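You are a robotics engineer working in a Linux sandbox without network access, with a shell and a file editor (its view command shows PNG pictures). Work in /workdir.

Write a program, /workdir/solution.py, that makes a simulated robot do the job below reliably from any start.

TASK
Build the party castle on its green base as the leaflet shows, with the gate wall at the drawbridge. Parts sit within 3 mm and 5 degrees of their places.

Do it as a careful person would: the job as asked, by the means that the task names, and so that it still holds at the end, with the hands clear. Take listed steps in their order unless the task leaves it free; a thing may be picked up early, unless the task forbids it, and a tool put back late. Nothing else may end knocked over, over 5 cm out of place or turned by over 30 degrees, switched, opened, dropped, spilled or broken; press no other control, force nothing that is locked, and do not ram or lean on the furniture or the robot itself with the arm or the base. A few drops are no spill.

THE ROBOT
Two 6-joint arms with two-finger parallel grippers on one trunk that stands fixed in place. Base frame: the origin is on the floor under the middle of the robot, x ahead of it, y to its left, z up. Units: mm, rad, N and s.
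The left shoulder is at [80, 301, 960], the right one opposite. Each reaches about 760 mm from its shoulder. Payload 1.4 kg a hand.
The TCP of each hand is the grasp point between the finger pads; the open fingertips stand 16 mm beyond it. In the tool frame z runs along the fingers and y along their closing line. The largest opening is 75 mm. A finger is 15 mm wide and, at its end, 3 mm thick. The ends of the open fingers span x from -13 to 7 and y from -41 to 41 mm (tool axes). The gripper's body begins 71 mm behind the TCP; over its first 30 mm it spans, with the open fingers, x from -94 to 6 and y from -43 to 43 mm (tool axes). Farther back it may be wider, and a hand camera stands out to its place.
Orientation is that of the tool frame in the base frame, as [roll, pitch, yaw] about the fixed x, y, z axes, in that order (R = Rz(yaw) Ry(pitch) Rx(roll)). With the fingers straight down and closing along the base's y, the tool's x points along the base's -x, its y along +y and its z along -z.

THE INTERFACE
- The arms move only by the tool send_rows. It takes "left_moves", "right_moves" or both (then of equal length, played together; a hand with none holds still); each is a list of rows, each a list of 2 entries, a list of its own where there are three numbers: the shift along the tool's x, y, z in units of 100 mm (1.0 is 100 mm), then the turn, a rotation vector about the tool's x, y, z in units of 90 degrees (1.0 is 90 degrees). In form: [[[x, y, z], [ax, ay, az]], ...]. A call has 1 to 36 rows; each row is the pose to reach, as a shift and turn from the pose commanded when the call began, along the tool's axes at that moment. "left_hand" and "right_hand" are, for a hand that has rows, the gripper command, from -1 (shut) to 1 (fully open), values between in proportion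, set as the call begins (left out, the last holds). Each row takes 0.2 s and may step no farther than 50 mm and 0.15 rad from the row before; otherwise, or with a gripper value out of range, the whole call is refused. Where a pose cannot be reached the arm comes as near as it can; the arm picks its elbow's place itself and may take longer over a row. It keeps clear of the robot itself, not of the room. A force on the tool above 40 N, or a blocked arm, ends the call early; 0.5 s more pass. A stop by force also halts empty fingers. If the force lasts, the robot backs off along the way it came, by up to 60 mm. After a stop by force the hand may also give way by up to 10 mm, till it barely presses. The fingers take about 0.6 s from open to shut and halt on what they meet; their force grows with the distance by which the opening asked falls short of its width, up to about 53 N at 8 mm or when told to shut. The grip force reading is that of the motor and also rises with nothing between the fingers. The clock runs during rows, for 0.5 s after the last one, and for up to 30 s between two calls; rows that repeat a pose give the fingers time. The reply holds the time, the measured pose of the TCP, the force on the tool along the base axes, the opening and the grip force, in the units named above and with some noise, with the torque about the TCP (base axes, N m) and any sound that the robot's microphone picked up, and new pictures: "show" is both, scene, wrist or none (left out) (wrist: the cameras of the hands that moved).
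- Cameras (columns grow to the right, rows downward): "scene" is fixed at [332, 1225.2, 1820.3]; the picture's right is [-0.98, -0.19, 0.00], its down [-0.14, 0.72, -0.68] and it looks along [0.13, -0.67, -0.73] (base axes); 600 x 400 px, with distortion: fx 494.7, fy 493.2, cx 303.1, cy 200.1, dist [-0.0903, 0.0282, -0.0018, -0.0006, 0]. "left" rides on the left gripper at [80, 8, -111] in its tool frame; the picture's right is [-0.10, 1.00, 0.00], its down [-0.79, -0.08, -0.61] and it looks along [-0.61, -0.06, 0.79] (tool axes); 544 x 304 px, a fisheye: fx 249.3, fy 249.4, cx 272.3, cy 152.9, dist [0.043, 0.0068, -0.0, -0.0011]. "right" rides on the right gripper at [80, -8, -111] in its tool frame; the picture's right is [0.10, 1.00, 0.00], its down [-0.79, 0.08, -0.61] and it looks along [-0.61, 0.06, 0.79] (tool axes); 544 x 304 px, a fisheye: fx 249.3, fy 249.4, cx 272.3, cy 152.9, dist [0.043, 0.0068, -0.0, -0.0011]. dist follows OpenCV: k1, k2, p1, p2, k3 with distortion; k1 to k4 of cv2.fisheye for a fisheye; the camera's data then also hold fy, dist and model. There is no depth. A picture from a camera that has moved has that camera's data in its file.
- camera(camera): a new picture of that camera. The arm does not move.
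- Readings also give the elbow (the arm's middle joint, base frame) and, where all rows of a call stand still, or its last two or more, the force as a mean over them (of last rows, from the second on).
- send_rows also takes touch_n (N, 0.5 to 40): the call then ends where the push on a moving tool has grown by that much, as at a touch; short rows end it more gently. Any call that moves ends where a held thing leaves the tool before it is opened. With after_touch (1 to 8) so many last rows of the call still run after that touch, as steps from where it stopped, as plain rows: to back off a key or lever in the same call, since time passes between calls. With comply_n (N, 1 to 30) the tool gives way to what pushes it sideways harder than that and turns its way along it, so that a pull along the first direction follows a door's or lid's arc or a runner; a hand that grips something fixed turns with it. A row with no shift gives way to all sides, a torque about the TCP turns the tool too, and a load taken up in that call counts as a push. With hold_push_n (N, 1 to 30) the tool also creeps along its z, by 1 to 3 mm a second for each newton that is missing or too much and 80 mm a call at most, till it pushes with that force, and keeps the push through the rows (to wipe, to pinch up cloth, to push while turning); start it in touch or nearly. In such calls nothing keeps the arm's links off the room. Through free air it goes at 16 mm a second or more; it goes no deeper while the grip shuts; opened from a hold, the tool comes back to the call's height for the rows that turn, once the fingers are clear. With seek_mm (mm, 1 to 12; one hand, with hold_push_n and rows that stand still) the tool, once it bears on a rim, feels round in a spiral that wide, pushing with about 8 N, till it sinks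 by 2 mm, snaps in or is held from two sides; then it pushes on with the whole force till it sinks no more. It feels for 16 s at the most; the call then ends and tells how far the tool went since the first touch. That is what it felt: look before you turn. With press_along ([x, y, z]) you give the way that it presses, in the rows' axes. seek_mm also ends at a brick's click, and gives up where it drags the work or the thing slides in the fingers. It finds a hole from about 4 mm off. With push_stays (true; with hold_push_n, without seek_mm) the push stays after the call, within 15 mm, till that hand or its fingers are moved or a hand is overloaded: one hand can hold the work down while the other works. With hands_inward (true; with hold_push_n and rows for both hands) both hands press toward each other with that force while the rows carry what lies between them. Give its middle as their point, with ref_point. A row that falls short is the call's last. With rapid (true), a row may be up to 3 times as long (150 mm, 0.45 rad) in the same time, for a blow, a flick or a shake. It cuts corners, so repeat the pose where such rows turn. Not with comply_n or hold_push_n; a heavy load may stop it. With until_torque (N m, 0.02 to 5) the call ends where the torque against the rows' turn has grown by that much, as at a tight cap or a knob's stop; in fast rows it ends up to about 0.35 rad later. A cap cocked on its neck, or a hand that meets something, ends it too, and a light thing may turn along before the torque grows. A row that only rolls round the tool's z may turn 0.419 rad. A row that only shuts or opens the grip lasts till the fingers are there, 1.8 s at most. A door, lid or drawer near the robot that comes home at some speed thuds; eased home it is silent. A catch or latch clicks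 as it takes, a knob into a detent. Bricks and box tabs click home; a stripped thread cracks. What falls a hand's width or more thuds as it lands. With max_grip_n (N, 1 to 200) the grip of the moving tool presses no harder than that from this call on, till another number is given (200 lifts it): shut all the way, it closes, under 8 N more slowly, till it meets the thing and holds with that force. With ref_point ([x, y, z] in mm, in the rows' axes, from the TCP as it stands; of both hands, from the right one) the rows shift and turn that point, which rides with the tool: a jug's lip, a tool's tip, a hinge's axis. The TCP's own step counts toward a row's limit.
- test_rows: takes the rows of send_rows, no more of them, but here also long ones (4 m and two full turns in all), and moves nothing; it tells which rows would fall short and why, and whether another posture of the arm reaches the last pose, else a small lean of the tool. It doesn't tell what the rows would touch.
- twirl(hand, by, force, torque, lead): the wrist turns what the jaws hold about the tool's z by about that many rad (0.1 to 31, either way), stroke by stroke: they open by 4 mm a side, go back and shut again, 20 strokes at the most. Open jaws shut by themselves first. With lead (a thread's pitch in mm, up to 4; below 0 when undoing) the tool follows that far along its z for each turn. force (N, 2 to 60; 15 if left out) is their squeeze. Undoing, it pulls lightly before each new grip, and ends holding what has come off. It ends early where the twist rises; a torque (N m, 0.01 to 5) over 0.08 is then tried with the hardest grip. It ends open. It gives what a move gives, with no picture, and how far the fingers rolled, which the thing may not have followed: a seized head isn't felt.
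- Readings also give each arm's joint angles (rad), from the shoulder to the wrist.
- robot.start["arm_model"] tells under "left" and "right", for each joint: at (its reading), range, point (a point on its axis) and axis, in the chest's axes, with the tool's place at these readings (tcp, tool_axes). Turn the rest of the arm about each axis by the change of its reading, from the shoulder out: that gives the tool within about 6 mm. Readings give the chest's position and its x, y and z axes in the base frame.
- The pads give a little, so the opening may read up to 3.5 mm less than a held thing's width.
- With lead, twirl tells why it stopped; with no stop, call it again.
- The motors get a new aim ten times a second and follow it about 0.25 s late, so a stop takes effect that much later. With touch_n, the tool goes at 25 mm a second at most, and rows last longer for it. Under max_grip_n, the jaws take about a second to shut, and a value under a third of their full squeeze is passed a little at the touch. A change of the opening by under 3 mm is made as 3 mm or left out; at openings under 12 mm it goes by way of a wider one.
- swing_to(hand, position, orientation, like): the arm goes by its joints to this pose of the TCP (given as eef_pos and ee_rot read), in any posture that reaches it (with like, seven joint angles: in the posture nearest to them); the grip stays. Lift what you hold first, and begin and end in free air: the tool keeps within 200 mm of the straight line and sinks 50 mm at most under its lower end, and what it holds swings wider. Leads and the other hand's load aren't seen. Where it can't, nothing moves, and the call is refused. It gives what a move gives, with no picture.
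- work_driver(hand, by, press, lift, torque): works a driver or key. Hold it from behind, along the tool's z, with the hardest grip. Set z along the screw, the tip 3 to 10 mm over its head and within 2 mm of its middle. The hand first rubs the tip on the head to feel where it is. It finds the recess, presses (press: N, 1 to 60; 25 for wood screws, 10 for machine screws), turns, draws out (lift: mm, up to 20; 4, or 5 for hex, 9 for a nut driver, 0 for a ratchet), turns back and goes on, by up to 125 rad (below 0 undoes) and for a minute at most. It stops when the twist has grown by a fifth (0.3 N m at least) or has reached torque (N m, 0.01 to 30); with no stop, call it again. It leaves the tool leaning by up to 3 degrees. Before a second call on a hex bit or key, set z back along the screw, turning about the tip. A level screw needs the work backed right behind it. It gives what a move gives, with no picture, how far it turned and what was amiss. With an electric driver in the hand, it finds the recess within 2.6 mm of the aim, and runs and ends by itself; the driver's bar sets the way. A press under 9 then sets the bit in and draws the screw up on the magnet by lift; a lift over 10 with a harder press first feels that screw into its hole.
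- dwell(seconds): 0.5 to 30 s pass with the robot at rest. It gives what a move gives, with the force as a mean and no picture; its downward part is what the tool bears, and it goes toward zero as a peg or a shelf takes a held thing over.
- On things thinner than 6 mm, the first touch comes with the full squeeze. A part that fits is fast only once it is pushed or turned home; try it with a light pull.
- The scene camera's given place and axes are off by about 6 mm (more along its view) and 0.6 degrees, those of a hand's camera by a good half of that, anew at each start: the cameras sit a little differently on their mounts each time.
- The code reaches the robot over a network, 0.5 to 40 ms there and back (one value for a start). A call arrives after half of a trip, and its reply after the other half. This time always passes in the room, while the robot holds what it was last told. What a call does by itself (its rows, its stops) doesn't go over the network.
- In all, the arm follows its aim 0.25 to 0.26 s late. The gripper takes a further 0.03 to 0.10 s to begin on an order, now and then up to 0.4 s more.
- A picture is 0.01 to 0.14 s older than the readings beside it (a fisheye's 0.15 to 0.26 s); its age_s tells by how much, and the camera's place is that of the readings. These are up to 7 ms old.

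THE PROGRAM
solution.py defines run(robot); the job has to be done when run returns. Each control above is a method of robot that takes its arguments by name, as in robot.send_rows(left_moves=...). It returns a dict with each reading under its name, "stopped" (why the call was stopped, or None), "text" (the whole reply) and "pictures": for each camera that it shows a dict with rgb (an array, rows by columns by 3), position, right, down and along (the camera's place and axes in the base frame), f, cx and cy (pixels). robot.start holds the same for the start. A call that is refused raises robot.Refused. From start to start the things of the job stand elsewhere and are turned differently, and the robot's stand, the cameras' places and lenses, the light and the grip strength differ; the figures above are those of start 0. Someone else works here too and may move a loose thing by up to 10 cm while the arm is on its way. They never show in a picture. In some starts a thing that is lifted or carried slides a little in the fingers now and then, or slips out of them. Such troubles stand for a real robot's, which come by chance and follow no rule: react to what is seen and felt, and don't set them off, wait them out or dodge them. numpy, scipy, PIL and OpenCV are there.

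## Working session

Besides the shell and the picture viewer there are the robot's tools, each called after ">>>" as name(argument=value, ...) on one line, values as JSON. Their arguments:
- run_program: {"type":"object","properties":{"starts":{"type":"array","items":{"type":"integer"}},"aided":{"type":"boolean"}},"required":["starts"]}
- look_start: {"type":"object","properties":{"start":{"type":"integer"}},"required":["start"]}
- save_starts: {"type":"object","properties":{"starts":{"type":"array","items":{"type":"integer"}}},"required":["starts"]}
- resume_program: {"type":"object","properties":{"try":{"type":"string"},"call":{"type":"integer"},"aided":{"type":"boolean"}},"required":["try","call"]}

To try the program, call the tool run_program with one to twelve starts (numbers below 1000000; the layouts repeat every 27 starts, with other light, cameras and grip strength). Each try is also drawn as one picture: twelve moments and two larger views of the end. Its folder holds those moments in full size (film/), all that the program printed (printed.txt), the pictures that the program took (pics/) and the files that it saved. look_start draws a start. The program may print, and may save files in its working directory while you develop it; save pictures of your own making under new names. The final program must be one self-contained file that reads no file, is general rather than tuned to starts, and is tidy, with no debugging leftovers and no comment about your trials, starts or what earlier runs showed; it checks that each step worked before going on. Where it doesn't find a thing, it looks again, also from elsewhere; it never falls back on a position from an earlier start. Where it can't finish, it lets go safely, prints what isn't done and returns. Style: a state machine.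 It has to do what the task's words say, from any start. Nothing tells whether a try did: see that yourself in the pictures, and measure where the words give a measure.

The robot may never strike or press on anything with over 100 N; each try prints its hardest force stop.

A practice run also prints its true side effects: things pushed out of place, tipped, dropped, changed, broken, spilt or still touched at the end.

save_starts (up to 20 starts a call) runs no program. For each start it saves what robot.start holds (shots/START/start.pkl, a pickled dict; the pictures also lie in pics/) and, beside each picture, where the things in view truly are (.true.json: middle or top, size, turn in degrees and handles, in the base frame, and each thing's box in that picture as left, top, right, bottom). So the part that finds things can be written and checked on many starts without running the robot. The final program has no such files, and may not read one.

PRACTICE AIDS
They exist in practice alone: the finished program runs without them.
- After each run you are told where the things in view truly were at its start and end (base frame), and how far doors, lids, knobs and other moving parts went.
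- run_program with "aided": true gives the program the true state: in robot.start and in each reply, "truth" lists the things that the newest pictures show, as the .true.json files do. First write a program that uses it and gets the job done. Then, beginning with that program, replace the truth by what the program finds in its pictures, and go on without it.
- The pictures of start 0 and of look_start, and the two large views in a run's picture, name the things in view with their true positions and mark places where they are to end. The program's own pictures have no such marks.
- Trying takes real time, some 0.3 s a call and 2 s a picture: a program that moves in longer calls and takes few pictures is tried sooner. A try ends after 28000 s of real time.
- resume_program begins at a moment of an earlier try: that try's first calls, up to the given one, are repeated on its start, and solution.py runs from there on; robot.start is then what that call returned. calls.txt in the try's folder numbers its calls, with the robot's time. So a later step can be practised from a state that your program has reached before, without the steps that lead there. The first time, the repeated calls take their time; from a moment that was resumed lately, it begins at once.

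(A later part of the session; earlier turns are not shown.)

```bash
cd /workdir; cat src/z_builder.py
```

```text
# ---------------------------------------------------------------- the job, state by state

MOST_STEPS, MOST_TROUBLES = 500, 40
MOST_POSTS = 3  # how many places the watching camera tries before it makes do with a poor view


class Builder(Workshop):
    """The state machine: each state does one step, checks it, and returns the next state.

    prepare > take_stock > choose > approach > grasp > carry > post_observer > line_up > push_home > check_place > choose ...
    A part that can't be put in as it can be taken goes by way of set_down. Any trouble leads to recover.
    """

    def __init__(self, robot):
        super().__init__(robot)
        self.refused = robot.Refused
        self.troubles = 0
        self.failures = collections.Counter()  # how often each thing that was tried has gone wrong
        self.calibrated = False
        self.searching = True  # whether parts have to be looked for
        self.doubtful = False  # whether the castle has to be looked over
        self.clues = []  # where parts were last seen that are no longer there
        self.views, self.posts = [], []
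        self.slot = self.part = self.take = self.rest = self.change = None

    @property
    def arm(self):
        return self.take.arm

    def run(self, state):
        for _ in range(MOST_STEPS):
            try:
                state = state()
            except (Trouble, self.refused) as trouble:
                print(f"{state.__name__}: {trouble}")
                self.troubles += 1
                state = self.recover
            if state is None or self.troubles >= MOST_TROUBLES:
                break
        self.finish()

    # ---- getting to know the table

    def prepare(self):
        for arm in self.arms:
            arm.synchronise()
            arm.grip(FULL_OPENING, 1)
        for arm in self.arms:
            self.park(arm)
        pose = self.find_base()
        if pose is None:
            raise Trouble("the base is not to be seen")
        self.base = Thing("base", pose)
        self.views = self.calibrate()
        if not self.views:
            raise Trouble("the pictures of the base don't agree")
        self.calibrated = True
        return self.take_stock

    def take_stock(self):
        """Looks for the parts that are missing: near where they were last seen, then all over the table."""
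        self.fences.append(LOW)
        rounds = [[spot + offset[:2] for spot in self.clues for offset in ring]
                  for ring in ([(0, 0), (40, 40)], circle(110, 0, 5))] * bool(self.clues)
        for spots in rounds + [SURVEY, np.add(SURVEY, (45, -50))]:
            self.views += self.survey(spots)
            self.recognise(self.views)
            if not self.missing():
                break
        edge = min(body.corners[:, 1].min() for body in self.things() + self.fixtures) - 25
        self.fences = [Body(np.eye(4), Shape([box((560, 1500), (-1500, edge), (600, 1500))]))]
        if not any(fixture.kind == "leaflet" for fixture in self.fixtures):
            self.fences.append(Body(frame(X * 120), FAR.shape))
        self.views, self.clues, self.searching = [], [], False
        return self.choose

    def forget(self, things):
        """Notes that things are not where they were thought to be."""
        parts = [part for part in self.parts if part in things]
        self.parts = [part for part in self.parts if part not in parts]
        self.placed = {slot: part for slot, part in self.placed.items() if part not in parts}
        self.views, self.clues = [], self.clues + [part.centre[:2] for part in parts]
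        self.searching |= bool(parts)
        self.doubtful |= self.base in things
        return self.choose

    def inspect(self):
        """Looks the castle over from several sides; what is not in its place has to be found and put in again."""
        for arm in self.arms:
            self.park(arm)
        views = [view for arm in self.free_arms() for view in self.base_views(arm, 4 // len(self.free_arms()))]
        absent = self.check_castle(views)
        if self.base in absent:
            pose = self.find_base()
            if pose is None:
                raise Trouble("the base is not to be seen")
            change = pose @ inverse(self.base.pose)
            for thing in [self.base, *self.placed.values()]:
                thing.pose = change @ thing.pose
            return self.inspect
        self.forget(absent)
        self.doubtful = False
        return self.choose

    # ---- planning

    def open_slots(self):
        """The empty slots of the first step of the leaflet that has any."""
        return next(filter(None, ([slot for slot in step if slot not in self.placed] for step in STEPS)), [])

    def choose(self):
        """Picks the next slot, the part for it and the way to take that."""
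        if self.doubtful:
            return self.inspect
        if self.take and self.arm.load:
            return self.carry if self.rest is None else self.set_down
        if self.searching:
            return self.take_stock
        slots = self.open_slots()
        picks = {part: self.ways_to_take(part) for part in self.loose() if any(slot.kind == part.kind for slot in slots)}
        now, later = {}, {}
        for slot in slots:
            others = [Thing(other.kind, self.base.pose @ other.pose) for other in slots if other is not slot]
            now[slot], later[slot] = (put_options(self.arms, self.obstacles() + more, slot.kind, slot_ways(self.base, slot))
                                      for more in ([], others))
        pairs = [(slot, part) for slot in slots for part in picks if part.kind == slot.kind and not self.blocked(slot, part)]
        for self.slot, self.part in ranked_jobs(*({(slot, part): rough_cost(picks[part], puts[slot]) for slot, part in pairs}
                                                  for puts in (now, later))):
            plan = (*cheapest(picks[self.part], now[self.slot]), None)
            if plan[0] > HANDLING[self.part.kind].regrasp + 4:
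                plan = min(plan, self.staging(picks[self.part], now[self.slot]), key=lambda each: each[0])
            cost, self.take, self.rest = plan
            if np.isfinite(cost):
                return self.approach
        if picks and self.failures[tuple(slots)] < 2:
            self.failures[tuple(slots)] += 1
            return self.forget(picks)
        return None

    def ways_to_take(self, part):
        options = pick_options(self.arms, self.obstacles(part), part, self.lift_for(part))
        for key, take in options.details.items():
            options.costs[key] += 6 * self.failures[part, take.arm, id(take.grasp)]
        return options

    def lift_for(self, part):
        """How far a part has to rise to be free: more if it is stuck in the castle."""
        inside = (abs(apply(inverse(self.base.pose), part.centre)[:2]) < 100).all()
        return max(LIFT, BASE_TOP + TOWER_TOP + HOVER - part.pose[2, 3]) if inside and part.kind in ("wall", "gate") else LIFT

    def staging(self, pick, put):
        """The best plan by way of one or two set-downs: its cost, the first take and the first pose to set the part down in."""
        best, stages, regrasp = (np.inf, None, None), [], pick.handling.regrasp
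        if np.isfinite(pick.costs.min() + put.costs.min()):
            for poses in itertools.islice(self.free_rests(self.part), 9):
                stages += [(pose, put_options(self.arms, self.obstacles(self.part), self.part.kind, [Way(pose, [LIFT], 0.0)]))
                           for pose in poses]
                onward = [cheapest(options, put)[0] for _, options in stages]
                for (pose, options), direct in zip(stages, onward):
                    first, take = cheapest(pick, options)
                    if np.isfinite(first):
                        rest = min([direct] + [regrasp + cheapest(options, second)[0] + last
                                               for (_, second), last in zip(stages, onward) if np.isfinite(last)])
                        best = min(best, (first + regrasp + rest, take, pose), key=lambda plan: plan[0])
                if best[0] < 2 * regrasp:
                    break
        return best

    # ---- taking a part

    def approach(self):
        """Looks at the part and its neighbours from above, before the hand goes down among them."""
        arm, part = self.arm, self.part
        part.pose = self.take.pose
        self.park(arm.other)
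        near = arm.calibration.backward(backed_off(part.pose @ self.take.tool, BACK_OFF))
        self.views = self.look_from(arm, self.vantages(arm, np.add(circle(65, 0, 8), part.centre), (210, 330),
                                                       lambda postures, eyes: stride(postures, near) - eyes[:, 2], [LOW]))
        absent = self.gone(self.views[0]) if self.views else []
        if absent:
            return self.forget(absent)
        arm.grip(self.take.opening, 3)
        return self.grasp

    def grasp(self):
        """Brings the fingers round the part, looking on the way, shuts them and lifts it."""
        arm, part, take = self.arm, self.part, self.take
        self.failures[part, arm, id(take.grasp)] += 1
        level = abs(part.pose[2, :3]).max() > 0.9999 and part.kind != "flag"
        belief = Belief(part, spread(5, [0.7, 0.7, 4] if level else 4))
        if self.views:
            self.confirm(part, self.views, belief)
        self.move(arm, arm.calibration.backward(backed_off(part.pose @ take.tool, BACK_OFF)))
        for distance, pace in ((20, 16), (0, 9)):
            self.views.append(arm.look())
            if self.confirm(part, self.views, belief, (10, 5, 2.5, 1.5)) is False:
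                return self.forget([part])
            arm.line(backed_off(part.pose @ take.tool, distance), pace)
        self.confirm(part, self.views + [arm.look()], belief, (6, 3, 1.5))
        if norm(difference(arm.tool, part.pose @ take.tool)[:3]) > 2.0:
            arm.trim(part.pose @ take.tool)
        self.views = []
        hold = squared(inverse(arm.tool) @ part.pose, take.grasp)
        force = HANDLING[part.kind].force
        gently = take.skew > 0 and part.kind in ("wall", "gate")
        arm.grip(0, 7, max_grip_n=3 if gently else force)
        if not gently and not self.holding():
            arm.grip(0, 5)
            if not self.holding():
                raise Trouble(f"the fingers stop at {arm.opening:.1f} mm on the {part.kind}")
        arm.load, arm.hold, arm.first_hold, arm.release = part, hold, hold, min(take.opening, take.grasp.width + 18)
        arm.line(shifted(arm.tool, Z * take.lift), 12)
        arm.grip(0, 3, max_grip_n=force)
        self.check_hold()
        self.failures[part, arm, id(take.grasp)] -= 1
        return self.choose

    def holding(self):
        return -3.6 < self.arm.opening - self.take.grasp.width < 2.5

    def check_hold(self):
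        """Makes sure that the part is in the fingers; a tower shows the hand's own camera how it sits there."""
        arm, part = self.arm, self.part
        if not self.holding():
            raise Trouble(f"the {part.kind} is not held as it should be")
        if part.kind == "tower":
            self.find_slide(arm, [arm.look()])
            arm.hold = inverse(arm.tool) @ part.pose

    # ---- putting it down to take it anew

    def set_down(self):
        """Puts the held part down as planned, or else on any free spot."""
        arm, part = self.arm, self.part
        self.park(arm.other)
        planned = [] if self.rest is None else [[self.rest]]
        ways = (best_way(arm, self.obstacles(), [Way(pose, [LIFT], 0.0) for pose in poses])
                for poses in itertools.chain(planned, self.free_rests(part)) if poses)
        way = next(filter(None, ways), None)
        if way is None:
            raise Trouble(f"the {part.kind} can't be set down as it is held")
        self.move(arm, arm.calibration.backward(shifted(way.pose, Z * LIFT) @ inverse(arm.hold)))
        self.check_hold()
        arm.line(shifted(way.pose, -Z * 5) @ inverse(arm.hold), 9)
        self.let_go()
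        part.pose = way.pose
        if self.confirm(part, [arm.look()], Belief(part, spread(4, 3))) is False:
            return self.forget([part])
        self.straighten(part)
        return self.choose

    def let_go(self):
        arm = self.arm
        arm.load = None
        arm.grip(arm.release, 4)
        arm.line(backed_off(arm.tool, BACK_OFF), 14)

    # ---- putting it in its place

    def carry(self):
        """Brings the part over its slot, high enough to be clear even if it has slid down in the fingers."""
        arm, part = self.arm, self.part
        self.park(arm.other)
        slots = [slot for slot in self.open_slots() if slot.kind == part.kind and not self.blocked(slot, part)]
        for self.slot in sorted(slots, key=lambda slot, planned=self.slot: slot is not planned):
            way = best_way(arm, self.obstacles(), slot_ways(self.base, self.slot))
            if way:
                self.change, self.posts = inverse(self.base.pose @ self.slot.pose) @ way.pose, []
                postures = arm.calibration.backward(np.array([shifted(self.entry(), Z * (HOVER + more)) for more in (20, 10, 0)])
                                                    @ inverse(arm.hold))
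                free = (arm.calibration.leeway(postures) > 0) & (self.space(arm).clearance(np.nan_to_num(postures)) > SNUG)
                self.move(arm, postures[free.argmax() if free.any() else -1])
                return self.post_observer
        return self.set_down

    def post_observer(self):
        """Brings the other arm's camera to where it sees the part and its slot from the side."""
        arm, part, slot = self.arm, self.part, self.slot
        goal = self.seat(slot) @ self.change
        tools = np.array([shifted(goal, Z * rise) for rise in (0, slot.depth / 2, slot.depth + 2 * HOVER)]) @ inverse(arm.hold)
        postures = arm.calibration.backward(np.array([*tools, backed_off(tools[0], BACK_OFF)]))
        swept = [body for posture in postures[~np.isnan(postures).any(1)] for body in arm.bodies(posture, arm.release)]
        mouth, hand = self.entry()[:3, 3], arm.bodies()
        facing = unit((arm.camera(arm.joints).pose[:3, 3] - mouth) * [1, 1, 0])
        marks = [self.placed[support] for support in slot.supports] or [self.base]

        def awkwardness(_, eyes):
            ways = unit(eyes - mouth)
            tried = sum(np.maximum(0, 300 - 600 * norm(ways - unit(post - mouth))) for post in self.posts)
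            return norm(eyes - mouth) + 200 * abs(ways @ facing) + 300 * abs(ways[..., 2] - 0.55) + tried

        def clarity(posture):
            camera = arm.other.camera(posture)
            counts = [(norm(apply(body.pose, Sighting(camera, body, self.things() + hand + [part]).points) - mouth) < 95).sum()
                      for body in [part, *marks]]
            return 1 / np.mean(1 / (np.array(counts) + 1.0)) / (100 + awkwardness(posture, camera.pose[:3, 3])) ** 2

        arm.other.grip(0, 1, max_grip_n=10)
        found = self.vantages(arm.other, np.add(circle(50, 0, 8), mouth), (170, 400), awkwardness, swept + [Body(goal, part.shape)])
        self.look_from(arm.other, sorted(itertools.islice(found, 40), key=clarity, reverse=True))
        self.posts.append(arm.other.camera(arm.other.joints).pose[:3, 3])
        return self.line_up

    def entry(self):
        """The held part's pose as it is about to enter its slot."""
        goal = self.seat(self.slot) @ self.change
        return goal @ frame(Z * (self.slot.depth - self.change[2, 3]) / self.change[2, 2])

    def measure(self, free=True):
        """Finds how the held part stands to the castle, with both cameras; tells whether the watching one shows it well.
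        While the part is `free` of its slot, it is looked for wherever it may have slid to."""
        arm, part, mount = self.arm, self.part, self.arm.calibration.mount
        if not self.holding():
            raise Trouble(f"the {part.kind} has slipped out")
        views = [arm.look(), arm.other.look()]
        part.pose = arm.tool @ arm.hold
        absent = self.check_castle(views, part)
        self.doubtful |= bool(absent)
        if self.base in absent or any(self.placed[support] in absent for support in self.slot.supports):
            raise Trouble("the castle is not as it was")
        part.pose = expected = views[0].pose @ inverse(mount) @ arm.hold
        if free:
            self.find_slide(arm, views)
        belief = Belief(part, turned_weight(HOLD_DOUBT, arm.tool), inverse(views[0].pose) @ part.pose, views[0])
        sightings = self.fit_castle(views, part, belief)
        count, share = agreement([sighting for sighting in sightings if sighting.view is views[1]], part)
        if shown(sightings, [part]):
            arm.hold = mount @ inverse(views[0].pose) @ part.pose
        else:
            part.pose = expected
        return count >= 15 and share > 0.55 or len(self.posts) >= MOST_POSTS

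    def line_up(self):
        """Corrects the hand till a dip of the shoulder would take the part into its slot, and makes that dip."""
        arm, part, handling = self.arm, self.part, HANDLING[self.part.kind]
        chosen, strains = None, []
        if not self.measure():
            return self.post_observer
        for attempt in range(22):
            if chosen is None:
                joints = arm.calibration.backward(nudge(self.entry(), difference(arm.tool @ arm.hold, part.pose)) @ inverse(arm.hold))
                if not arm.calibration.leeway(joints) > -0.1:
                    break
                arm.shake_to(joints + SHOULDER * HOVER / arm.slopes()[2, 1])
                strains.append(arm.aim - arm.read)
            if not self.measure():
                return self.post_observer
            entry = self.entry()
            angle, pose = arm.dipped(entry[2, 3])
            miss = handling.weights * difference(pose, entry)
            if max(abs(miss[:3] @ entry[:3, :2]).max() + abs(miss[5]), *abs(miss[3:5])) < handling.play * (1 + attempt / 30):
                arm.dip(angle - 4 / arm.slopes()[2, 1])
                self.measure()
                miss = difference(part.pose, self.entry())
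                if miss[2] < -1.8 and norm(miss[:2]) < 3.5 and norm(miss[3:5]) < 6 * DEG:
                    return self.push_home
                chosen = None
                continue
            chosen, step = finest_step(handling.weights[:, None] * arm.slopes(), miss, handling.play)
            if chosen is not None:
                arm.shake(arm.read + step + np.nansum(strains, 0) / (0.5 + np.isfinite(strains).sum(0)), chosen)
                strains.append(np.where(chosen, arm.aim - arm.read, np.nan))
        raise Trouble(f"the {self.slot.name} doesn't go in")

    def push_home(self):
        arm, part, slot = self.arm, self.part, self.slot
        for beyond, near in ((3, 1.5), (3, 2.5), (6, 3.5)):
            goal = self.seat(slot) @ self.change @ frame(-Z * beyond)
            arm.line(nudge(arm.tool, difference(goal @ inverse(arm.hold), part.pose @ inverse(arm.hold))), 10)
            self.measure(free=False)
            if part.pose[2, 3] < (self.seat(slot) @ self.change)[2, 3] + near:
                self.let_go()
                return self.check_place
        raise Trouble(f"the {slot.name} sticks")

    def check_place(self):
        """Looks at the part with the hand drawn back; it counts as placed only if it is seen to be home."""
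        arm, part, slot = self.arm, self.part, self.slot
        views = [arm.look(), arm.other.look()]
        seat = self.seat(slot)
        part.pose = nearest_like(seat @ standing(0, 0, 0, yaw_of(self.change)), part.kind, seat)
        self.doubtful |= bool(self.check_castle(views, part))
        sightings = [each for each in self.fit_castle(views, part, Belief(part, spread(2, 3))) if each.body is part]
        if shown(sightings, [part]) is False:
            self.doubtful = True
            return self.forget([part])
        middle = Z * np.mean([*(point[2] for each in sightings for point in each.points[each.found]), part.shape.centre[2]])
        miss = apply(part.pose, middle) - apply(self.seat(slot), middle)
        if miss[2] > 2.3 or norm(miss[:2]) > 4 or lean_of(part.pose) > 7 * DEG:
            raise Trouble(f"the {slot.name} is not home")
        self.placed[slot] = part
        self.doubtful |= not self.open_slots()
        return self.choose

    # ---- when things go wrong, and the end

    def recover(self):
        """Gets the hands clear, and goes on from what they hold."""
        if not self.calibrated:
            return self.prepare
        if self.take is None:
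            return self.choose
        arm, part = self.arm, self.part
        if arm.load:
            arm.grip(0, 4)
            if not self.holding():
                self.let_go()
                self.doubtful = bool(self.placed)
                return self.forget([part])
            self.try_move(arm.other, arm.other.parked)
            self.rise(arm)
            self.failures[part] += 1
            if self.failures[part] % 3 == 0 and HANDLING[part.kind].regrasp < 20:
                self.failures[part, arm, id(self.take.grasp)] += 1
                return self.set_down
        elif part.distance(arm.tool[None, :3, 3])[0] < 25:
            arm.release = self.take.opening
            self.let_go()
        return self.choose

    def finish(self):
        """Puts down what is still held, takes the hands away and reports."""
        steps = [self.set_down] * bool(self.take and self.arm.load) + [functools.partial(self.park, arm) for arm in self.arms]
        for step in steps:
            try:
                step()
            except (Trouble, self.refused) as trouble:
                print(f"finish: {trouble}")
        undone = [slot.name for step in STEPS for slot in step if slot not in self.placed]
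        print("Not done: " + ", ".join(undone) if undone else "The castle is built.")


def run(robot):
    builder = Builder(robot)
    builder.run(builder.prepare)
```

```bash
cd /workdir; cat src/y_workshop.py
```

```text
# ---------------------------------------------------------------- the robot at its table

KIT = collections.Counter(slot.kind for step in STEPS for slot in step)
LOW = Body(np.eye(4), Shape([box((170, 1500), (-1500, 1500), (600, 852))]))  # where things not yet seen may stand
FAR = Body(np.eye(4), Shape([box((560, 1500), (-1500, 1500), (600, 1500))]))
SURVEY = [(260, 300), (260, 560), (440, 600), (450, 330), (640, 590), (650, 360), (560, 470), (330, 440),
          (270, -180), (280, -400), (460, -420), (460, -200), (650, -350), (620, -160), (370, -300)]
CAMERA_DOUBT = spread(3, 0.7)
HOLD_DOUBT, SLIDE_DOUBT = spread([1.5, 0.3, 1.5], [0.6, 2.5, 0.6]), spread([3, 0.5, 3], [1.2, 5, 1.2])
IN_PLACE, FLAG_IN_PLACE = spread([0.5, 0.5, 0.3], [0.6, 0.6, 1.5]), spread([0.7, 0.7, 0.4], [2.5, 2.5, 3])


def turned_weight(weight, pose):
    """A weight matrix given along a pose's axes, along the outer axes."""
    axes = np.kron(np.eye(2), pose[:3, :3])
    return axes @ weight @ axes.T


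class Workshop:
    """Both arms, what is known of the things round them, and the moves and looks that every step is made of."""

    def __init__(self, robot):
        self.arms = [Arm(robot, side) for side in SIDES]
        self.arms[0].other, self.arms[1].other = self.arms[::-1]
        self.chance = np.random.default_rng(0)
        self.base = None
        self.parts = []
        self.placed = {}  # the part in each slot that is filled
        self.fixtures = []
        self.fences = [LOW, FAR]

    # ---- what is where

    def things(self):
        held = [arm.load for arm in self.arms]
        return [thing for thing in [self.base, *self.parts] if thing and thing not in held]

    def free_arms(self):
        return [arm for arm in self.arms if not arm.load]

    def loose(self):
        return [part for part in self.things()[1:] if part not in self.placed.values()]

    def missing(self):
        return KIT - collections.Counter(part.kind for part in self.parts)

    def obstacles(self, without=None):
        lowered = [Body(shifted(fixture.pose, -Z * TOUCH), fixture.shape) for fixture in self.fixtures]
        return [TABLE_TOP, *self.fences, *lowered, *(thing for thing in self.things() if thing is not without)]

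    def ground(self, points, margin=0.0):
        """The height of the table, board or base under each point; with a margin, points near an edge count as beyond it."""
        heights = np.full(len(points), TABLE)
        for body in [self.base, *(fixture for fixture in self.fixtures if fixture.kind in HOLDERS)]:
            half = body.shape.solids[0].corners.max(0)[:2]
            inside = (abs(apply(inverse(body.pose), points)[:, :2]) < half - margin).all(1)
            heights[inside] = BASE_TOP if body is self.base else TABLE + BOARD_HEIGHT
        return heights

    def straighten(self, part):
        """Takes the small errors out of a loose part's pose that show in how it rests."""
        axes = part.pose[:3, :3]
        nearest = axes[:, abs(axes[2]).argmax()] * np.sign(axes[2, abs(axes[2]).argmax()])
        if nearest[2] > math.cos(5 * DEG):
            part.pose = nudge(part.pose, np.concatenate([np.zeros(3), cross(nearest, Z)]))
        corners = part.corners
        part.pose = shifted(part.pose, Z * np.clip((self.ground(corners, 5) - corners[:, 2]).max(), 0, 6))

    def seat(self, slot):
        """Where a part has to go, as the parts that are to hold it stand."""
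        pose = self.base.pose @ slot.pose
        if not slot.supports:
            return pose
        mouth, spots, moved = pose[:3, 3] + Z * slot.depth, [], []
        for support in slot.supports:
            due = self.base.pose @ support.pose
            spots.append(mouth + 0.73 * (due[:3, 3] - mouth) * [1, 1, 0])
            moved.append(apply(self.placed[support].pose @ inverse(due), spots[-1]))
        twist = cross(unit(spots[-1] - spots[0]), unit(moved[-1] - moved[0])) * Z
        return nudge(pose, np.concatenate([np.mean(moved, 0) - np.mean(spots, 0), twist]))

    def blocked(self, slot, part):
        """Whether another loose part is in a part's way into a slot."""
        skin = apply(self.seat(slot), part_balls(part.shape)[..., :3].reshape(-1, 3))
        return any(other.distance(skin + Z * rise).min() < 0 for other in self.loose() if other is not part for rise in (0, slot.depth))

    def free_rests(self, part):
        """Poses in which a part could be set down on flat, free spots, the roomiest spot first."""
        grid = np.array(list(itertools.product(np.arange(200.0, 640, 15), np.arange(-480.0, 640, 15), [TABLE])))
        outline = ConvexHull(np.vstack([body.corners for body in self.fixtures + self.things()])[:, :2]).equations
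        grid = grid[(grid[:, :2] @ outline[:, :2].T + outline[:, 2]).max(1) < -40]
        grid[:, 2] = self.ground(grid)
        flat = np.all([self.ground(grid + offset) == grid[:, 2] for offset in circle(42, 0, 12)], 0)
        grid = grid[flat & (grid[:, 2] < BASE_TOP)]
        room = np.min([body.distance(grid + Z * 16) for body in self.things() + self.fences if body is not part]
                      + [np.where(height > 12, np.inf, height) for height in (body.distance(grid + Z * 16) + 6 for body in self.fixtures)], 0)
        merit = np.minimum(room, 110) - 0.25 * np.min([abs(norm((grid - hub(sign))[:, :2]) - 390) for sign in SIDES.values()], 0)
        merit[room < 48] = -np.inf
        while len(grid) and np.isfinite(merit.max()):
            spot = grid[merit.argmax()]
            merit[norm(grid - spot) < 85] = -np.inf
            rests = [resting(part.kind, lean) for lean, _ in HANDLING[part.kind].rests]
            poses = [standing(*spot, yaw * DEG) @ shifted(rest, -apply(rest, part.shape.centre) * [1, 1, 0])
                     for rest, (_, yaw) in zip(rests, HANDLING[part.kind].rests)]
            skin = part_balls(part.shape)[..., :3].reshape(-1, 3)
            yield [pose for pose in poses if min(body.distance(apply(pose, skin) + Z * 10).min()
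                                                 for body in self.obstacles(part)) > 9]

    # ---- moving

    def space(self, arm, more=()):
        """Everything that an arm has to keep clear of as things stand."""
        other = arm.other.bodies() + ([arm.other.load] if arm.other.load else [])
        return Space(arm, [*self.obstacles(), *other, *more], arm.opening, arm.load and Body(arm.hold, arm.load.shape))

    def try_move(self, arm, posture):
        """Takes an arm to a posture, if there is a free way."""
        found = route(self.space(arm), arm.joints, posture, self.chance)
        if found:
            arm.follow(found[0], np.clip(10 + found[1], 14, 44))
        return bool(found)

    def move(self, arm, posture):
        if not self.try_move(arm, posture):
            raise Trouble(f"no free way for the {arm.side} arm")

    def rise(self, arm):
        """Lifts a hand straight up, as far as it needs to come free with what it holds."""
        tools = np.array([shifted(arm.tool, Z * height) for height in range(0, 130, 8)])
        postures = arm.calibration.backward(tools)
        count = max(1, np.cumprod(arm.calibration.leeway(postures) > -0.05).sum())
        best = self.space(arm).clearance(np.nan_to_num(postures[:count]), 9.0).argmax()
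        if best:
            arm.line(tools[best], 12)

    def park(self, arm):
        if stride(arm.parked, arm.joints) > 30:
            self.move(arm, arm.parked)
            arm.synchronise()

    # ---- looking

    def vantages(self, arm, points, distances, cost, more=()):
        """Free postures that have the points in the picture, in the order of cost(postures, eyes)."""
        postures, eyes = lookouts(arm, np.mean(points, 0), *distances, self.chance)
        space, order, room = self.space(arm, more), np.argsort(cost(postures, eyes)), ROOMY + 20 * bool(more)
        for first in range(0, len(order), 40):
            batch = postures[order[first:first + 40]]
            for posture in batch[space.clearance(batch, room) >= room]:
                if arm.camera(posture).unhidden(points, () if more else arm.other.bodies()).mean() > 0.85:
                    yield posture

    def look_from(self, arm, postures):
        """A picture from the first of some postures that the arm can get to, in a list; or an empty list."""
        for posture in itertools.islice(postures, 3):
            if self.try_move(arm, posture):
                return [arm.look()]
        return []

    def look_down(self, arm, spot, radius, distances):
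        """A picture of a spot from as steeply above as the arm conveniently can."""
        return self.look_from(arm, self.vantages(arm, np.add(circle(radius, 0, 8), spot), distances, lambda postures, eyes: (
            0.25 * stride(postures, arm.joints) + 400 * np.arccos(unit(eyes - spot)[:, 2]))))

    def find_base(self):
        for (x, y), arm in itertools.product([(440, 55), (520, 150), (360, -50), (400, 200), (520, -80)], self.free_arms()):
            views = self.look_down(arm, (x, y, BASE_TOP), 150, (400, 470))
            pose = spot_base(views[0]) if views else None
            self.park(arm)
            if pose is not None:
                return pose
        return None

    def base_views(self, arm, count):
        """Pictures of the base from postures as unlike one another as can be."""
        taken, views = [arm.joints], []
        rim = apply(self.base.pose, circle(90, 0, 8))
        for _ in range(count):
            views += self.look_from(arm, self.vantages(arm, rim, (170, 380), lambda postures, eyes: (
                0.2 * stride(postures, taken[-1]) - np.min([stride(postures, earlier) for earlier in taken], 0))))
            taken.append(arm.joints)
        self.park(arm)
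        return views

    def calibrate(self):
        """Finds where each camera sits from its view of the fingers, and each arm's errors from views of the base.
        Returns the pictures, if enough of them agree."""
        views = []
        for arm in self.arms:
            own = self.base_views(arm, 12)
            first, fingers = own[0], Body(np.eye(4), hand_shape(round(arm.opening)))
            screens = first.screens
            for view in own:
                view.pose, view.screens, view.gripper = arm.given_mount, [], Body(frame((0, 0, -1000)), fingers.shape)
            fit(own[:8], [fingers], [Belief(first, spread(3, 0.35))]
                + [Belief(view, spread(0.001, 0.001), np.eye(4), first) for view in own[1:8]], reaches=(12, 8, 4, 2, 1.5))
            arm.calibration.mount = first.pose
            for view in own:
                view.screens, view.gripper = screens, arm.gripper()
            views += own
        for reaches in ((25, 15, 8, 4, 2, 1.5), (12, 8, 4, 2, 1.5), (8, 4, 2, 1.5)):
            fixes = []
            for view in views:
                view.pose = view.arm.calibration.camera(view.read, view.strain)
                sightings, covariances = fit([view], [self.base], [Belief(view, spread(15, 4))], reaches=reaches)
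                count, share = agreement(sightings, self.base)
                if count > 150 and share > 0.7:
                    fixes.append(base_fix(view.arm.calibration, view, self.base, covariances[view]))
            if not fixes:
                return []
            misses = calibrate([arm.calibration for arm in self.arms], fixes, self.base)
        for view in views:
            view.pose = view.arm.calibration.camera(view.read, view.strain)
        agreed = [sum(miss < 8 for fix, miss in zip(fixes, misses) if fix.calibration is arm.calibration) for arm in self.arms]
        return views if min(agreed) >= 7 else []

    def survey(self, spots):
        """Pictures of spots on the table, each by the arm on its side."""
        views = []
        for arm in self.arms:
            own = [(x, y, TABLE + 40) for x, y in spots if (y - 40) * arm.sign > 0]
            if own:
                self.park(arm.other)
                arm.grip(0, 1, max_grip_n=10)
            for spot in own:
                views += self.look_down(arm, spot, 80, (270, 400))
        return views

    def recognise(self, views):
        """Adds the parts and fixtures that are not yet known and that the pictures show."""
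        for kind in ("leaflet", "gate", "rack", "wall", "rack", "blue roof", "purple roof", "tower", "flag", "stand", "flag"):
            known = self.things() + self.fixtures
            if kind in FIXTURES and not any(fixture.kind == kind for fixture in self.fixtures):
                self.fixtures += search(kind, 1, views, known)
            elif self.missing()[kind]:
                self.parts += search(kind, self.missing()[kind], views, known)
        for part in self.loose():
            self.straighten(part)

    def confirm(self, thing, views, belief, reaches=(16, 10, 5, 2.5, 1.5)):
        """Fits a thing to pictures, as the last of them has it. It keeps its pose if it is not there, or (None) if
        they can't tell."""
        before, earlier = thing.pose, [copy.copy(view) for view in views[:-1]]
        beliefs = [belief] + [Belief(view, spread(1.5, 0.3)) for view in earlier]
        sightings = fit(earlier + views[-1:], [thing], beliefs, self.things() + self.fixtures, reaches)[0]
        verdict = shown(sightings[-1:], [thing])
        if not verdict:
            thing.pose = before
        return verdict

    def find_slide(self, arm, views):
        """Puts the held part where it fits the pictures best: where it was, or where it may have slid to since it was taken."""
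        part = arm.load
        tool = part.pose @ inverse(arm.hold)
        closing, pads, fits = tool[:3, 1], tool @ frame(Z * 6), []
        starts = [shifted(pads @ turn(Y, angle * DEG) @ frame(-Z * 6) @ arm.first_hold, distance * (closing * closing[2] - Z))
                  for angle in (0, -10, 10, -20, 20) for distance in (0, 7, 14, 21, 28)]
        for part.pose in [part.pose, *starts]:
            sightings = fit(views, [part], [Belief(part, turned_weight(SLIDE_DOUBT, tool))], self.things(), (8, 4, 2, 1.5))[0]
            count, total = sum(each.agreeing() for each in sightings), sum(len(each.points) for each in sightings)
            fits.append((1.8 * count - 0.8 * total - 15 * bool(fits), part.pose))
            if agreement(sightings[-1:], part)[1] > 0.72:
                break
        part.pose = max(fits, key=lambda entry: entry[0])[1]

    def gone(self, view):
        """The loose things that a picture should show and doesn't."""
        absent = []
        for part in self.loose() + [self.base] * (not self.placed):
            pose = part.pose
            if norm(part.centre - view.pose[:3, 3]) < 420 and view.shows(part.corners).mean() > 0.6:
                if self.confirm(part, [view], Belief(part, spread(5, 4))) is False or norm(difference(part.pose, pose)[:3]) > 14:
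                    absent.append(part)
                part.pose = pose
        return absent

    def castle_beliefs(self, views):
        """What is known of the cameras, the base and the parts on it before they are fitted to pictures."""
        base = self.base
        beliefs = [Belief(view, CAMERA_DOUBT) for view in views] + [Belief(base, spread([2, 2, 0.05], [0.05, 0.05, 0.7]))]
        for slot, part in self.placed.items():
            yaw = yaw_of(inverse(base.pose) @ part.pose if slot in ROOFS + FLAGS else slot.pose)
            beliefs.append(Belief(part, FLAG_IN_PLACE if slot in FLAGS else IN_PLACE, standing(*slot.pose[:3, 3], yaw), base))
        return beliefs

    def fit_castle(self, views, part=None, belief=None):
        """Fits the cameras and the castle to pictures, and then a part too if its belief is given; returns the sightings."""
        built, beliefs = [self.base, *self.placed.values()], self.castle_beliefs(views)
        others = [*self.things(), *self.fixtures, *([part] if part else [])]
        if belief:
            return fit(views, built + [part], beliefs + [belief], others, (6, 3, 2, 1.5))[0]
        return fit(views, built, beliefs, others, (16, 8, 4, 2))[0]

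    def check_castle(self, views, part=None):
        """Fits the cameras and the castle to pictures; returns the pieces of it that they should show and don't."""
        sightings = self.fit_castle(views, part)
        return [body for body in [self.base, *self.placed.values()] if shown(sightings, [body]) is False]
```

```bash
cd /workdir; cat src/a_geometry.py src/b_shapes.py
```

```text
"""Builds the party castle with two arms and their hand cameras.

Poses are 4 x 4 matrices in the base frame (mm, rad).
"""
import collections
import copy
import functools
import itertools
import math

import cv2
import numpy as np
from scipy.spatial import ConvexHull
from scipy.spatial.transform import Rotation

# ---------------------------------------------------------------- geometry

DEG = math.pi / 180
X, Y, Z = np.eye(3)


def rotation(vector):
    return cv2.Rodrigues(np.asarray(vector, float))[0]


def rotvec(matrix):
    sine = 0.5 * np.array([matrix[2, 1] - matrix[1, 2], matrix[0, 2] - matrix[2, 0], matrix[1, 0] - matrix[0, 1]])
    size, cosine = math.sqrt(sine @ sine), 0.5 * (matrix[0, 0] + matrix[1, 1] + matrix[2, 2] - 1)
    if size < 1e-4:
        return sine if cosine > 0 else Rotation.from_matrix(matrix).as_rotvec()
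    return sine * math.atan2(size, cosine) / size


def frame(position=(0, 0, 0), axes=None):
    pose = np.eye(4)
    pose[:3, 3] = position
    if axes is not None:
        pose[:3, :3] = axes
    return pose


def turn(axis, angle):
    return frame(axes=rotation(axis * angle))


def standing(x, y, z, yaw=0.0):
    return frame((x, y, z), rotation(Z * yaw))


def inverse(pose):
    return frame(-pose[:3, 3] @ pose[:3, :3], pose[:3, :3].T)


def apply(pose, points):
    return np.asarray(points, float) @ pose[:3, :3].T + pose[:3, 3]


def nudge(pose, step):
    """Shifts a pose and turns it about its own origin, both along the outer axes."""
    return frame(pose[:3, 3] + step[:3], rotation(step[3:]) @ pose[:3, :3])


def difference(pose, other):
    """The step that nudges `other` into `pose`."""
    return np.concatenate([pose[:3, 3] - other[:3, 3], rotvec(pose[:3, :3] @ other[:3, :3].T)])


def shifted(pose, shift):
    return frame(shift) @ pose


def norm(vectors):
    return np.sqrt((np.asarray(vectors) ** 2).sum(-1))


def unit(vectors):
    return vectors / (norm(vectors)[..., None] + 1e-12)


def cross(a, b):
    return a[..., [1, 2, 0]] * b[..., [2, 0, 1]] - a[..., [2, 0, 1]] * b[..., [1, 2, 0]]


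def wrap(angle, period=2 * math.pi):
    return (angle + period / 2) % period - period / 2


def yaw_of(pose):
    return math.atan2(pose[1, 0], pose[0, 0])


def lean_of(pose):
    return math.acos(min(1.0, max(-1.0, pose[2, 2])))


def along(start, end, spacing, trim=0.0):
    """Evenly spaced points on a segment."""
    length = norm(end - start)
    trim = min(trim, length / 2)
    count = max(1, round((length - 2 * trim) / spacing))
    shares = (trim + (np.arange(count) + 0.5) * (length - 2 * trim) / count) / length
    return start + shares[:, None] * (end - start)


# ---------------------------------------------------------------- shapes

# Colours as log(red / green) and log(blue / green), how far they may be washed out or deepened
# (as shares of that), how far they may stray sideways, and the range of their brightness.
PAINTS = {
    "green": (-0.66, -0.74, 0.45, 2.5, 0.30, 10, 300),
    "brown": (0.52, -0.42, 0.65, 2.0, 0.20, 10, 300),
    "purple": (0.42, 0.76, 0.45, 2.0, 0.22, 10, 300),
    "blue": (-0.60, 0.52, 0.50, 2.5, 0.25, 10, 300),
    "pink": (0.55, 0.28, 0.50, 2.0, 0.17, 30, 300),
    "yellow": (0.15, -1.05, 0.62, 2.0, 0.20, 45, 300),
    "wood": (0.17, -0.40, 0.62, 1.6, 0.11, 45, 300),
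    "cream": (0.05, -0.15, 0.15, 1.75, 0.10, 55, 300),
    "grey": (-0.03, 0.07, -0.4, 3.5, 0.10, 48, 300),
    "black": (0.01, -0.01, -12.0, 12.0, 0.15, -10, 95),
    "board": (0.19, -0.07, 0.3, 2.0, 0.10, 15, 130),
}
PAINT_NAMES = list(PAINTS)
PAINT_TABLE = np.array(list(PAINTS.values()), np.float32)
OUTLINE, DARKER = -1, -2  # what lies beyond an edge, where that is not a paint


class Solid:
    """A convex piece of a thing."""

    def __init__(self, corners, paint=None, bevel=0.0):
        self.corners = np.asarray(corners, float)
        self.paint, self.bevel = paint, bevel
        self.hull = ConvexHull(self.corners)
        self.planes = np.unique(self.hull.equations.round(5), axis=0)

    def edges(self):
        """Yields the ends of each edge and the normals of its two faces."""
        hull = self.hull
        for i, neighbours in enumerate(hull.neighbors):
            for k, j in enumerate(neighbours):
                first, second = hull.equations[i, :3], hull.equations[j, :3]
                if j > i and first @ second < 0.9999:
                    yield *self.corners[np.delete(hull.simplices[i], k)], first, second

    def skin(self, spacing):
        """Points all over the surface, with their normals."""
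        points, normals = [], []
        for simplex, plane in zip(self.hull.simplices, self.hull.equations):
            a, b, c = self.corners[simplex]
            n = math.ceil(max(norm(a - b), norm(b - c), norm(c - a)) / spacing * 1.5)
            shares = np.array([(i, j, n - i - j) for i in range(n + 1) for j in range(n + 1 - i)]) / n
            points.append(shares @ [a, b, c])
            normals.append(np.tile(plane[:3], (len(shares), 1)))
        points, normals = np.vstack(points), np.vstack(normals)
        kept = np.unique(np.round(points / spacing), axis=0, return_index=True)[1]
        return points[kept], normals[kept]


def box(xs, ys, zs, paint=None, bevel=0.0):
    return Solid(list(itertools.product(xs, ys, zs)), paint, bevel)


def circle(radius, z, count):
    return [(radius * math.cos(a), radius * math.sin(a), z) for a in np.arange(count) * 2 * math.pi / count]


def turned(profile, count, paint=None):
    return Solid([corner for radius, z in profile for corner in circle(radius, z, count)], paint)


class Mark:
    """Lines on a face, running anticlockwise round a patch of paint, or with that paint on their left."""

    def __init__(self, corners, normal, inside, beyond, closed=True):
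        corners = np.asarray(corners, float)
        self.lines = list(zip(corners, np.roll(corners, -1, 0)))[:None if closed else -1]
        self.normal, self.inside, self.beyond = np.asarray(normal, float), inside, beyond


class Shape:
    """A rigid thing: solids that hide and obstruct, and the edges by which it is found in pictures."""

    def __init__(self, solids, marks=(), spacing=2.5, hull=None):
        """The outline is that of the painted solids, or that of `hull` if one is given."""
        self.solids = solids
        self.corners = np.vstack([solid.corners for solid in solids])
        self.centre = (self.corners.min(0) + self.corners.max(0)) / 2
        self.radius = norm(self.corners - self.centre).max()
        self.planes = np.vstack([solid.planes for solid in solids]).astype(np.float32)
        self.starts = np.cumsum([0] + [len(solid.planes) for solid in solids[:-1]])
        rows = []
        for solid in [hull] if hull else solids:
            if solid.paint:
                rows += [self.edge_rows(a, b, first, second, solid.bevel, solid.paint, OUTLINE, spacing)
                         for a, b, first, second in solid.edges()]
        for mark in marks:
            rows += [self.edge_rows(a, b, mark.normal, mark.normal, 0, mark.inside, mark.beyond, spacing)
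                     for a, b in mark.lines]
        self.edges = np.vstack(rows) if rows else np.zeros((0, 15))

    @staticmethod
    def edge_rows(start, end, first, second, bevel, inside, beyond, spacing):
        points = along(start, end, spacing, 1.0)
        paints = [PAINT_NAMES.index(paint) if paint in PAINTS else paint for paint in (inside, beyond)]
        common = np.concatenate([unit(end - start), first, second, [bevel], paints])
        return np.hstack([points, np.tile(common, (len(points), 1))])

    def distance(self, points):
        """How far points lie outside (a little short near corners); negative inside."""
        heights = self.planes[:, :3] @ np.asarray(points, np.float32).T + self.planes[:, 3:]
        return np.maximum.reduceat(heights, self.starts).min(0)

    def hides(self, eye, points, grow=0.0):
        """Whether the shape, grown by so much, lies between the eye and each point."""
        rays = points - eye
        share = np.clip((rays @ (self.centre - eye)) / (rays * rays).sum(1), 0, 1)
        near = norm(eye + share[:, None] * rays - self.centre) < self.radius + 2 * abs(grow)
        hidden = np.zeros(len(points), bool)
        if near.any():
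            height = (self.planes[:, :3] @ eye + self.planes[:, 3] - grow).astype(np.float32)[:, None]
            slope = self.planes[:, :3] @ rays[near].astype(np.float32).T
            crossing = -height / np.where(abs(slope) < 1e-6, 1e-6, slope)
            enter = np.maximum.reduceat(np.where(slope <= -1e-6, crossing, 0), self.starts)
            leave = np.minimum.reduceat(np.where(slope <= -1e-6, 1, crossing), self.starts)
            hidden[near] = (np.maximum(enter, 0) < np.minimum(leave, 1)).any(0)
        return hidden

    def visible_edges(self, eye):
        """Edge points that the eye sees: places, directions, outward directions and the paints on both sides."""
        rays = unit(self.edges[:, :3] - eye)
        first, second = (self.edges[:, 6:9] * rays).sum(1), (self.edges[:, 9:12] * rays).sum(1)
        outline = self.edges[:, 14] == OUTLINE
        kept = np.where(outline, first * second < 0, first < -0.2) & (abs((self.edges[:, 3:6] * rays).sum(1)) < 0.96)
        rows, rays, outline = self.edges[kept], rays[kept], outline[kept]
        normals = rows[:, 6:9] + rows[:, 9:12]
        outward = unit(cross(rays, rows[:, 3:6]))
        outward[outline] *= np.sign((outward * normals).sum(1))[outline, None]
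        points = rows[:, :3] + rows[:, 12:13] * (outward - normals)
        beside = rows[:, :3] + 1.0 * outward + 400 * rays
        kept = ~self.hides(eye, np.where(outline[:, None], beside, points - 1.5 * rays))
        return points[kept], rows[kept, 3:6], outward[kept], rows[kept, 13:15].astype(int)


def rectangle(xs, ys, z=0.0):
    return [(xs[0], ys[0], z), (xs[1], ys[0], z), (xs[1], ys[1], z), (xs[0], ys[1], z)]


# The castle as the leaflet shows it, in the frame of the base's top; the drawbridge points along -y.
SOCKETS = [(-70, -65), (70, -65), (70, 75), (-70, 75)]
SOCKET_HALF, SOCKET_DEPTH, BASE_HEIGHT = 22.7, 8.0, 18.0
TOWER_HALF, TOWER_HEIGHT, PEG_HEIGHT = 22.0, 100.0, 10.0
GROOVE_HALF, GROOVE_DEPTH = 4.0, 6.0
WINDOW_MIDDLE, WINDOW_HALF, WINDOW_HEIGHTS = 13.0, 3.0, (66.0, 84.0)
WALL_HALF, WALL_THICK, WALL_HEIGHT, GATE_HEIGHT = 53.0, 6.0, 62.0, 78.0
MERLON, MERLON_HEIGHT = 106 / 7, 8.0
ROOF_RADIUS, ROOF_SKIRT, ROOF_HEIGHT, ROOF_TOP, ROOF_HOLE = 27.0, 13.0, 54.0, 6.75, 3.8
POLE_RADIUS, FLAG_HEIGHT, PENNANT_LENGTH, PENNANT_HEIGHT = 2.5, 62.0, 34.5, 22.0

# The boards that the walls and the flags come on, in frames on the table under their middles.
BOARD_HEIGHT, BOARD_ROW = 9.0, (-93, -31, 31, 93)
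RACK_PLACES = [standing(x, 55, BOARD_HEIGHT, -math.pi / 2) for x in BOARD_ROW]
STAND_PLACES = [standing(x, -80, 7, -math.pi / 2) for x in BOARD_ROW]

# The leaflet leans back from its lower edge, which lies along y; it is known by two of its green pictures.
PAGE = turn(Y, 30 * DEG) @ turn(Z, -math.pi / 2) @ turn(X, math.pi / 2)
PAGE_PATCHES = [rectangle((106.5, 195), (15, 109)), [(-197, 188, 0), (-143, 162, 0), (-106, 193, 0), (-158, 213, 0)]]


def base_shape():
    marks = [Mark(rectangle((x - SOCKET_HALF, x + SOCKET_HALF), (y - SOCKET_HALF, y + SOCKET_HALF))[::-1],
                  Z, "green", DARKER) for x, y in SOCKETS]
    marks.append(Mark(np.roll(rectangle((-18, 18), (-108.5, -69)), -1, 0), Z, "brown", "green", closed=False))
    xs, ys, heights = (-105, 105), (-110, 110), (-BASE_HEIGHT, 0)
    (left, front), (right, back) = SOCKETS[0], SOCKETS[2]

    def strips(low, first, second, high):
        return [(low, first - SOCKET_HALF), (first + SOCKET_HALF, second - SOCKET_HALF), (second + SOCKET_HALF, high)]

    solids = [box(xs, ys, (-BASE_HEIGHT, -SOCKET_DEPTH))]
    solids += [box(strip, ys, heights) for strip in strips(xs[0], left, right, xs[1])]
    solids += [box(xs, strip, heights) for strip in strips(ys[0], front, back, ys[1])]
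    return Shape(solids, marks, spacing=3.5, hull=box(xs, ys, heights, "green", 0.5))


def tower_shape():
    core, heights = TOWER_HALF - GROOVE_DEPTH, (0, TOWER_HEIGHT)
    top = TOWER_HEIGHT + PEG_HEIGHT
    solids = [box((-core, core), (-core, core), heights),
              turned([(6, TOWER_HEIGHT), (6, top - 1.5), (4.5, top)], 16)]
    marks = []
    for x, y in itertools.product((-1, 1), repeat=2):
        solids.append(box((x * GROOVE_HALF, x * TOWER_HALF), (y * GROOVE_HALF, y * TOWER_HALF), heights, "cream", 0.5))
    for quarter in range(4):
        face = turn(Z, quarter * math.pi / 2) @ frame((0, -TOWER_HALF, 0)) @ turn(X, math.pi / 2)
        for side in (-1, 1):
            window = rectangle((side * WINDOW_MIDDLE - WINDOW_HALF, side * WINDOW_MIDDLE + WINDOW_HALF), WINDOW_HEIGHTS)
            marks.append(Mark(apply(face, window), face[:3, 2], "purple", "cream"))
            rim = [(side * GROOVE_HALF, TOWER_HEIGHT - 2, 0), (side * GROOVE_HALF, 2, 0)][::side]
            marks.append(Mark(apply(face, rim), face[:3, 2], "cream", DARKER, closed=False))
    return Shape(solids, marks)


def wall_shape(height, paint):
    faces, top = (-WALL_THICK / 2, WALL_THICK / 2), height - MERLON_HEIGHT
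    solids = [box((-WALL_HALF, WALL_HALF), faces, (0, top), paint, 0.4)]
    for left in np.linspace(-WALL_HALF, WALL_HALF - MERLON, 4):
        solids.append(box((left, left + MERLON), faces, (top - 2, height), paint, 0.4))
    return Shape(solids)


def roof_shape(paint):
    cone = turned([(ROOF_RADIUS, 0), (ROOF_RADIUS, ROOF_SKIRT), (ROOF_TOP, ROOF_HEIGHT)], 40, paint)
    return Shape([cone], [Mark(circle(ROOF_HOLE, ROOF_HEIGHT, 12)[::-1], Z, paint, DARKER)])


def flag_shape():
    outline = [(POLE_RADIUS, FLAG_HEIGHT - PENNANT_HEIGHT), (PENNANT_LENGTH, FLAG_HEIGHT - PENNANT_HEIGHT / 2),
               (POLE_RADIUS, FLAG_HEIGHT)]
    pennant = Solid([(x, y, z) for x, z in outline for y in (-1.5, 1.5)], "yellow")
    return Shape([turned([(POLE_RADIUS, 0), (POLE_RADIUS, FLAG_HEIGHT)], 16, "wood"), pennant], spacing=1.5)


def board_shape(fittings):
    return Shape([box((-139, 139), (-134, 134), (0, BOARD_HEIGHT), "board"), *fittings], spacing=5.0)


def leaflet_shape():
    corners = apply(PAGE, rectangle((-210, 210), (0, 297)))
    return Shape([Solid(np.vstack([corners, corners * [1, 1, 0]]))],
                 [Mark(apply(PAGE, patch), PAGE[:3, 2], "green", "cream") for patch in PAGE_PATCHES], spacing=3.0)


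SHAPES = {
    "rack": board_shape([box((x - 13, x + 13), (y - 8, y + 8), (0, 21)) for x in BOARD_ROW for y in (20, 90)]),
    "stand": board_shape([box((-115, 115), (-92, -68), (BOARD_HEIGHT, 27), "wood")]), "leaflet": leaflet_shape(),
    "base": base_shape(), "tower": tower_shape(), "flag": flag_shape(),
    "wall": wall_shape(WALL_HEIGHT, "grey"), "gate": wall_shape(GATE_HEIGHT, "pink"),
    "blue roof": roof_shape("blue"), "purple roof": roof_shape("purple"),
}
```

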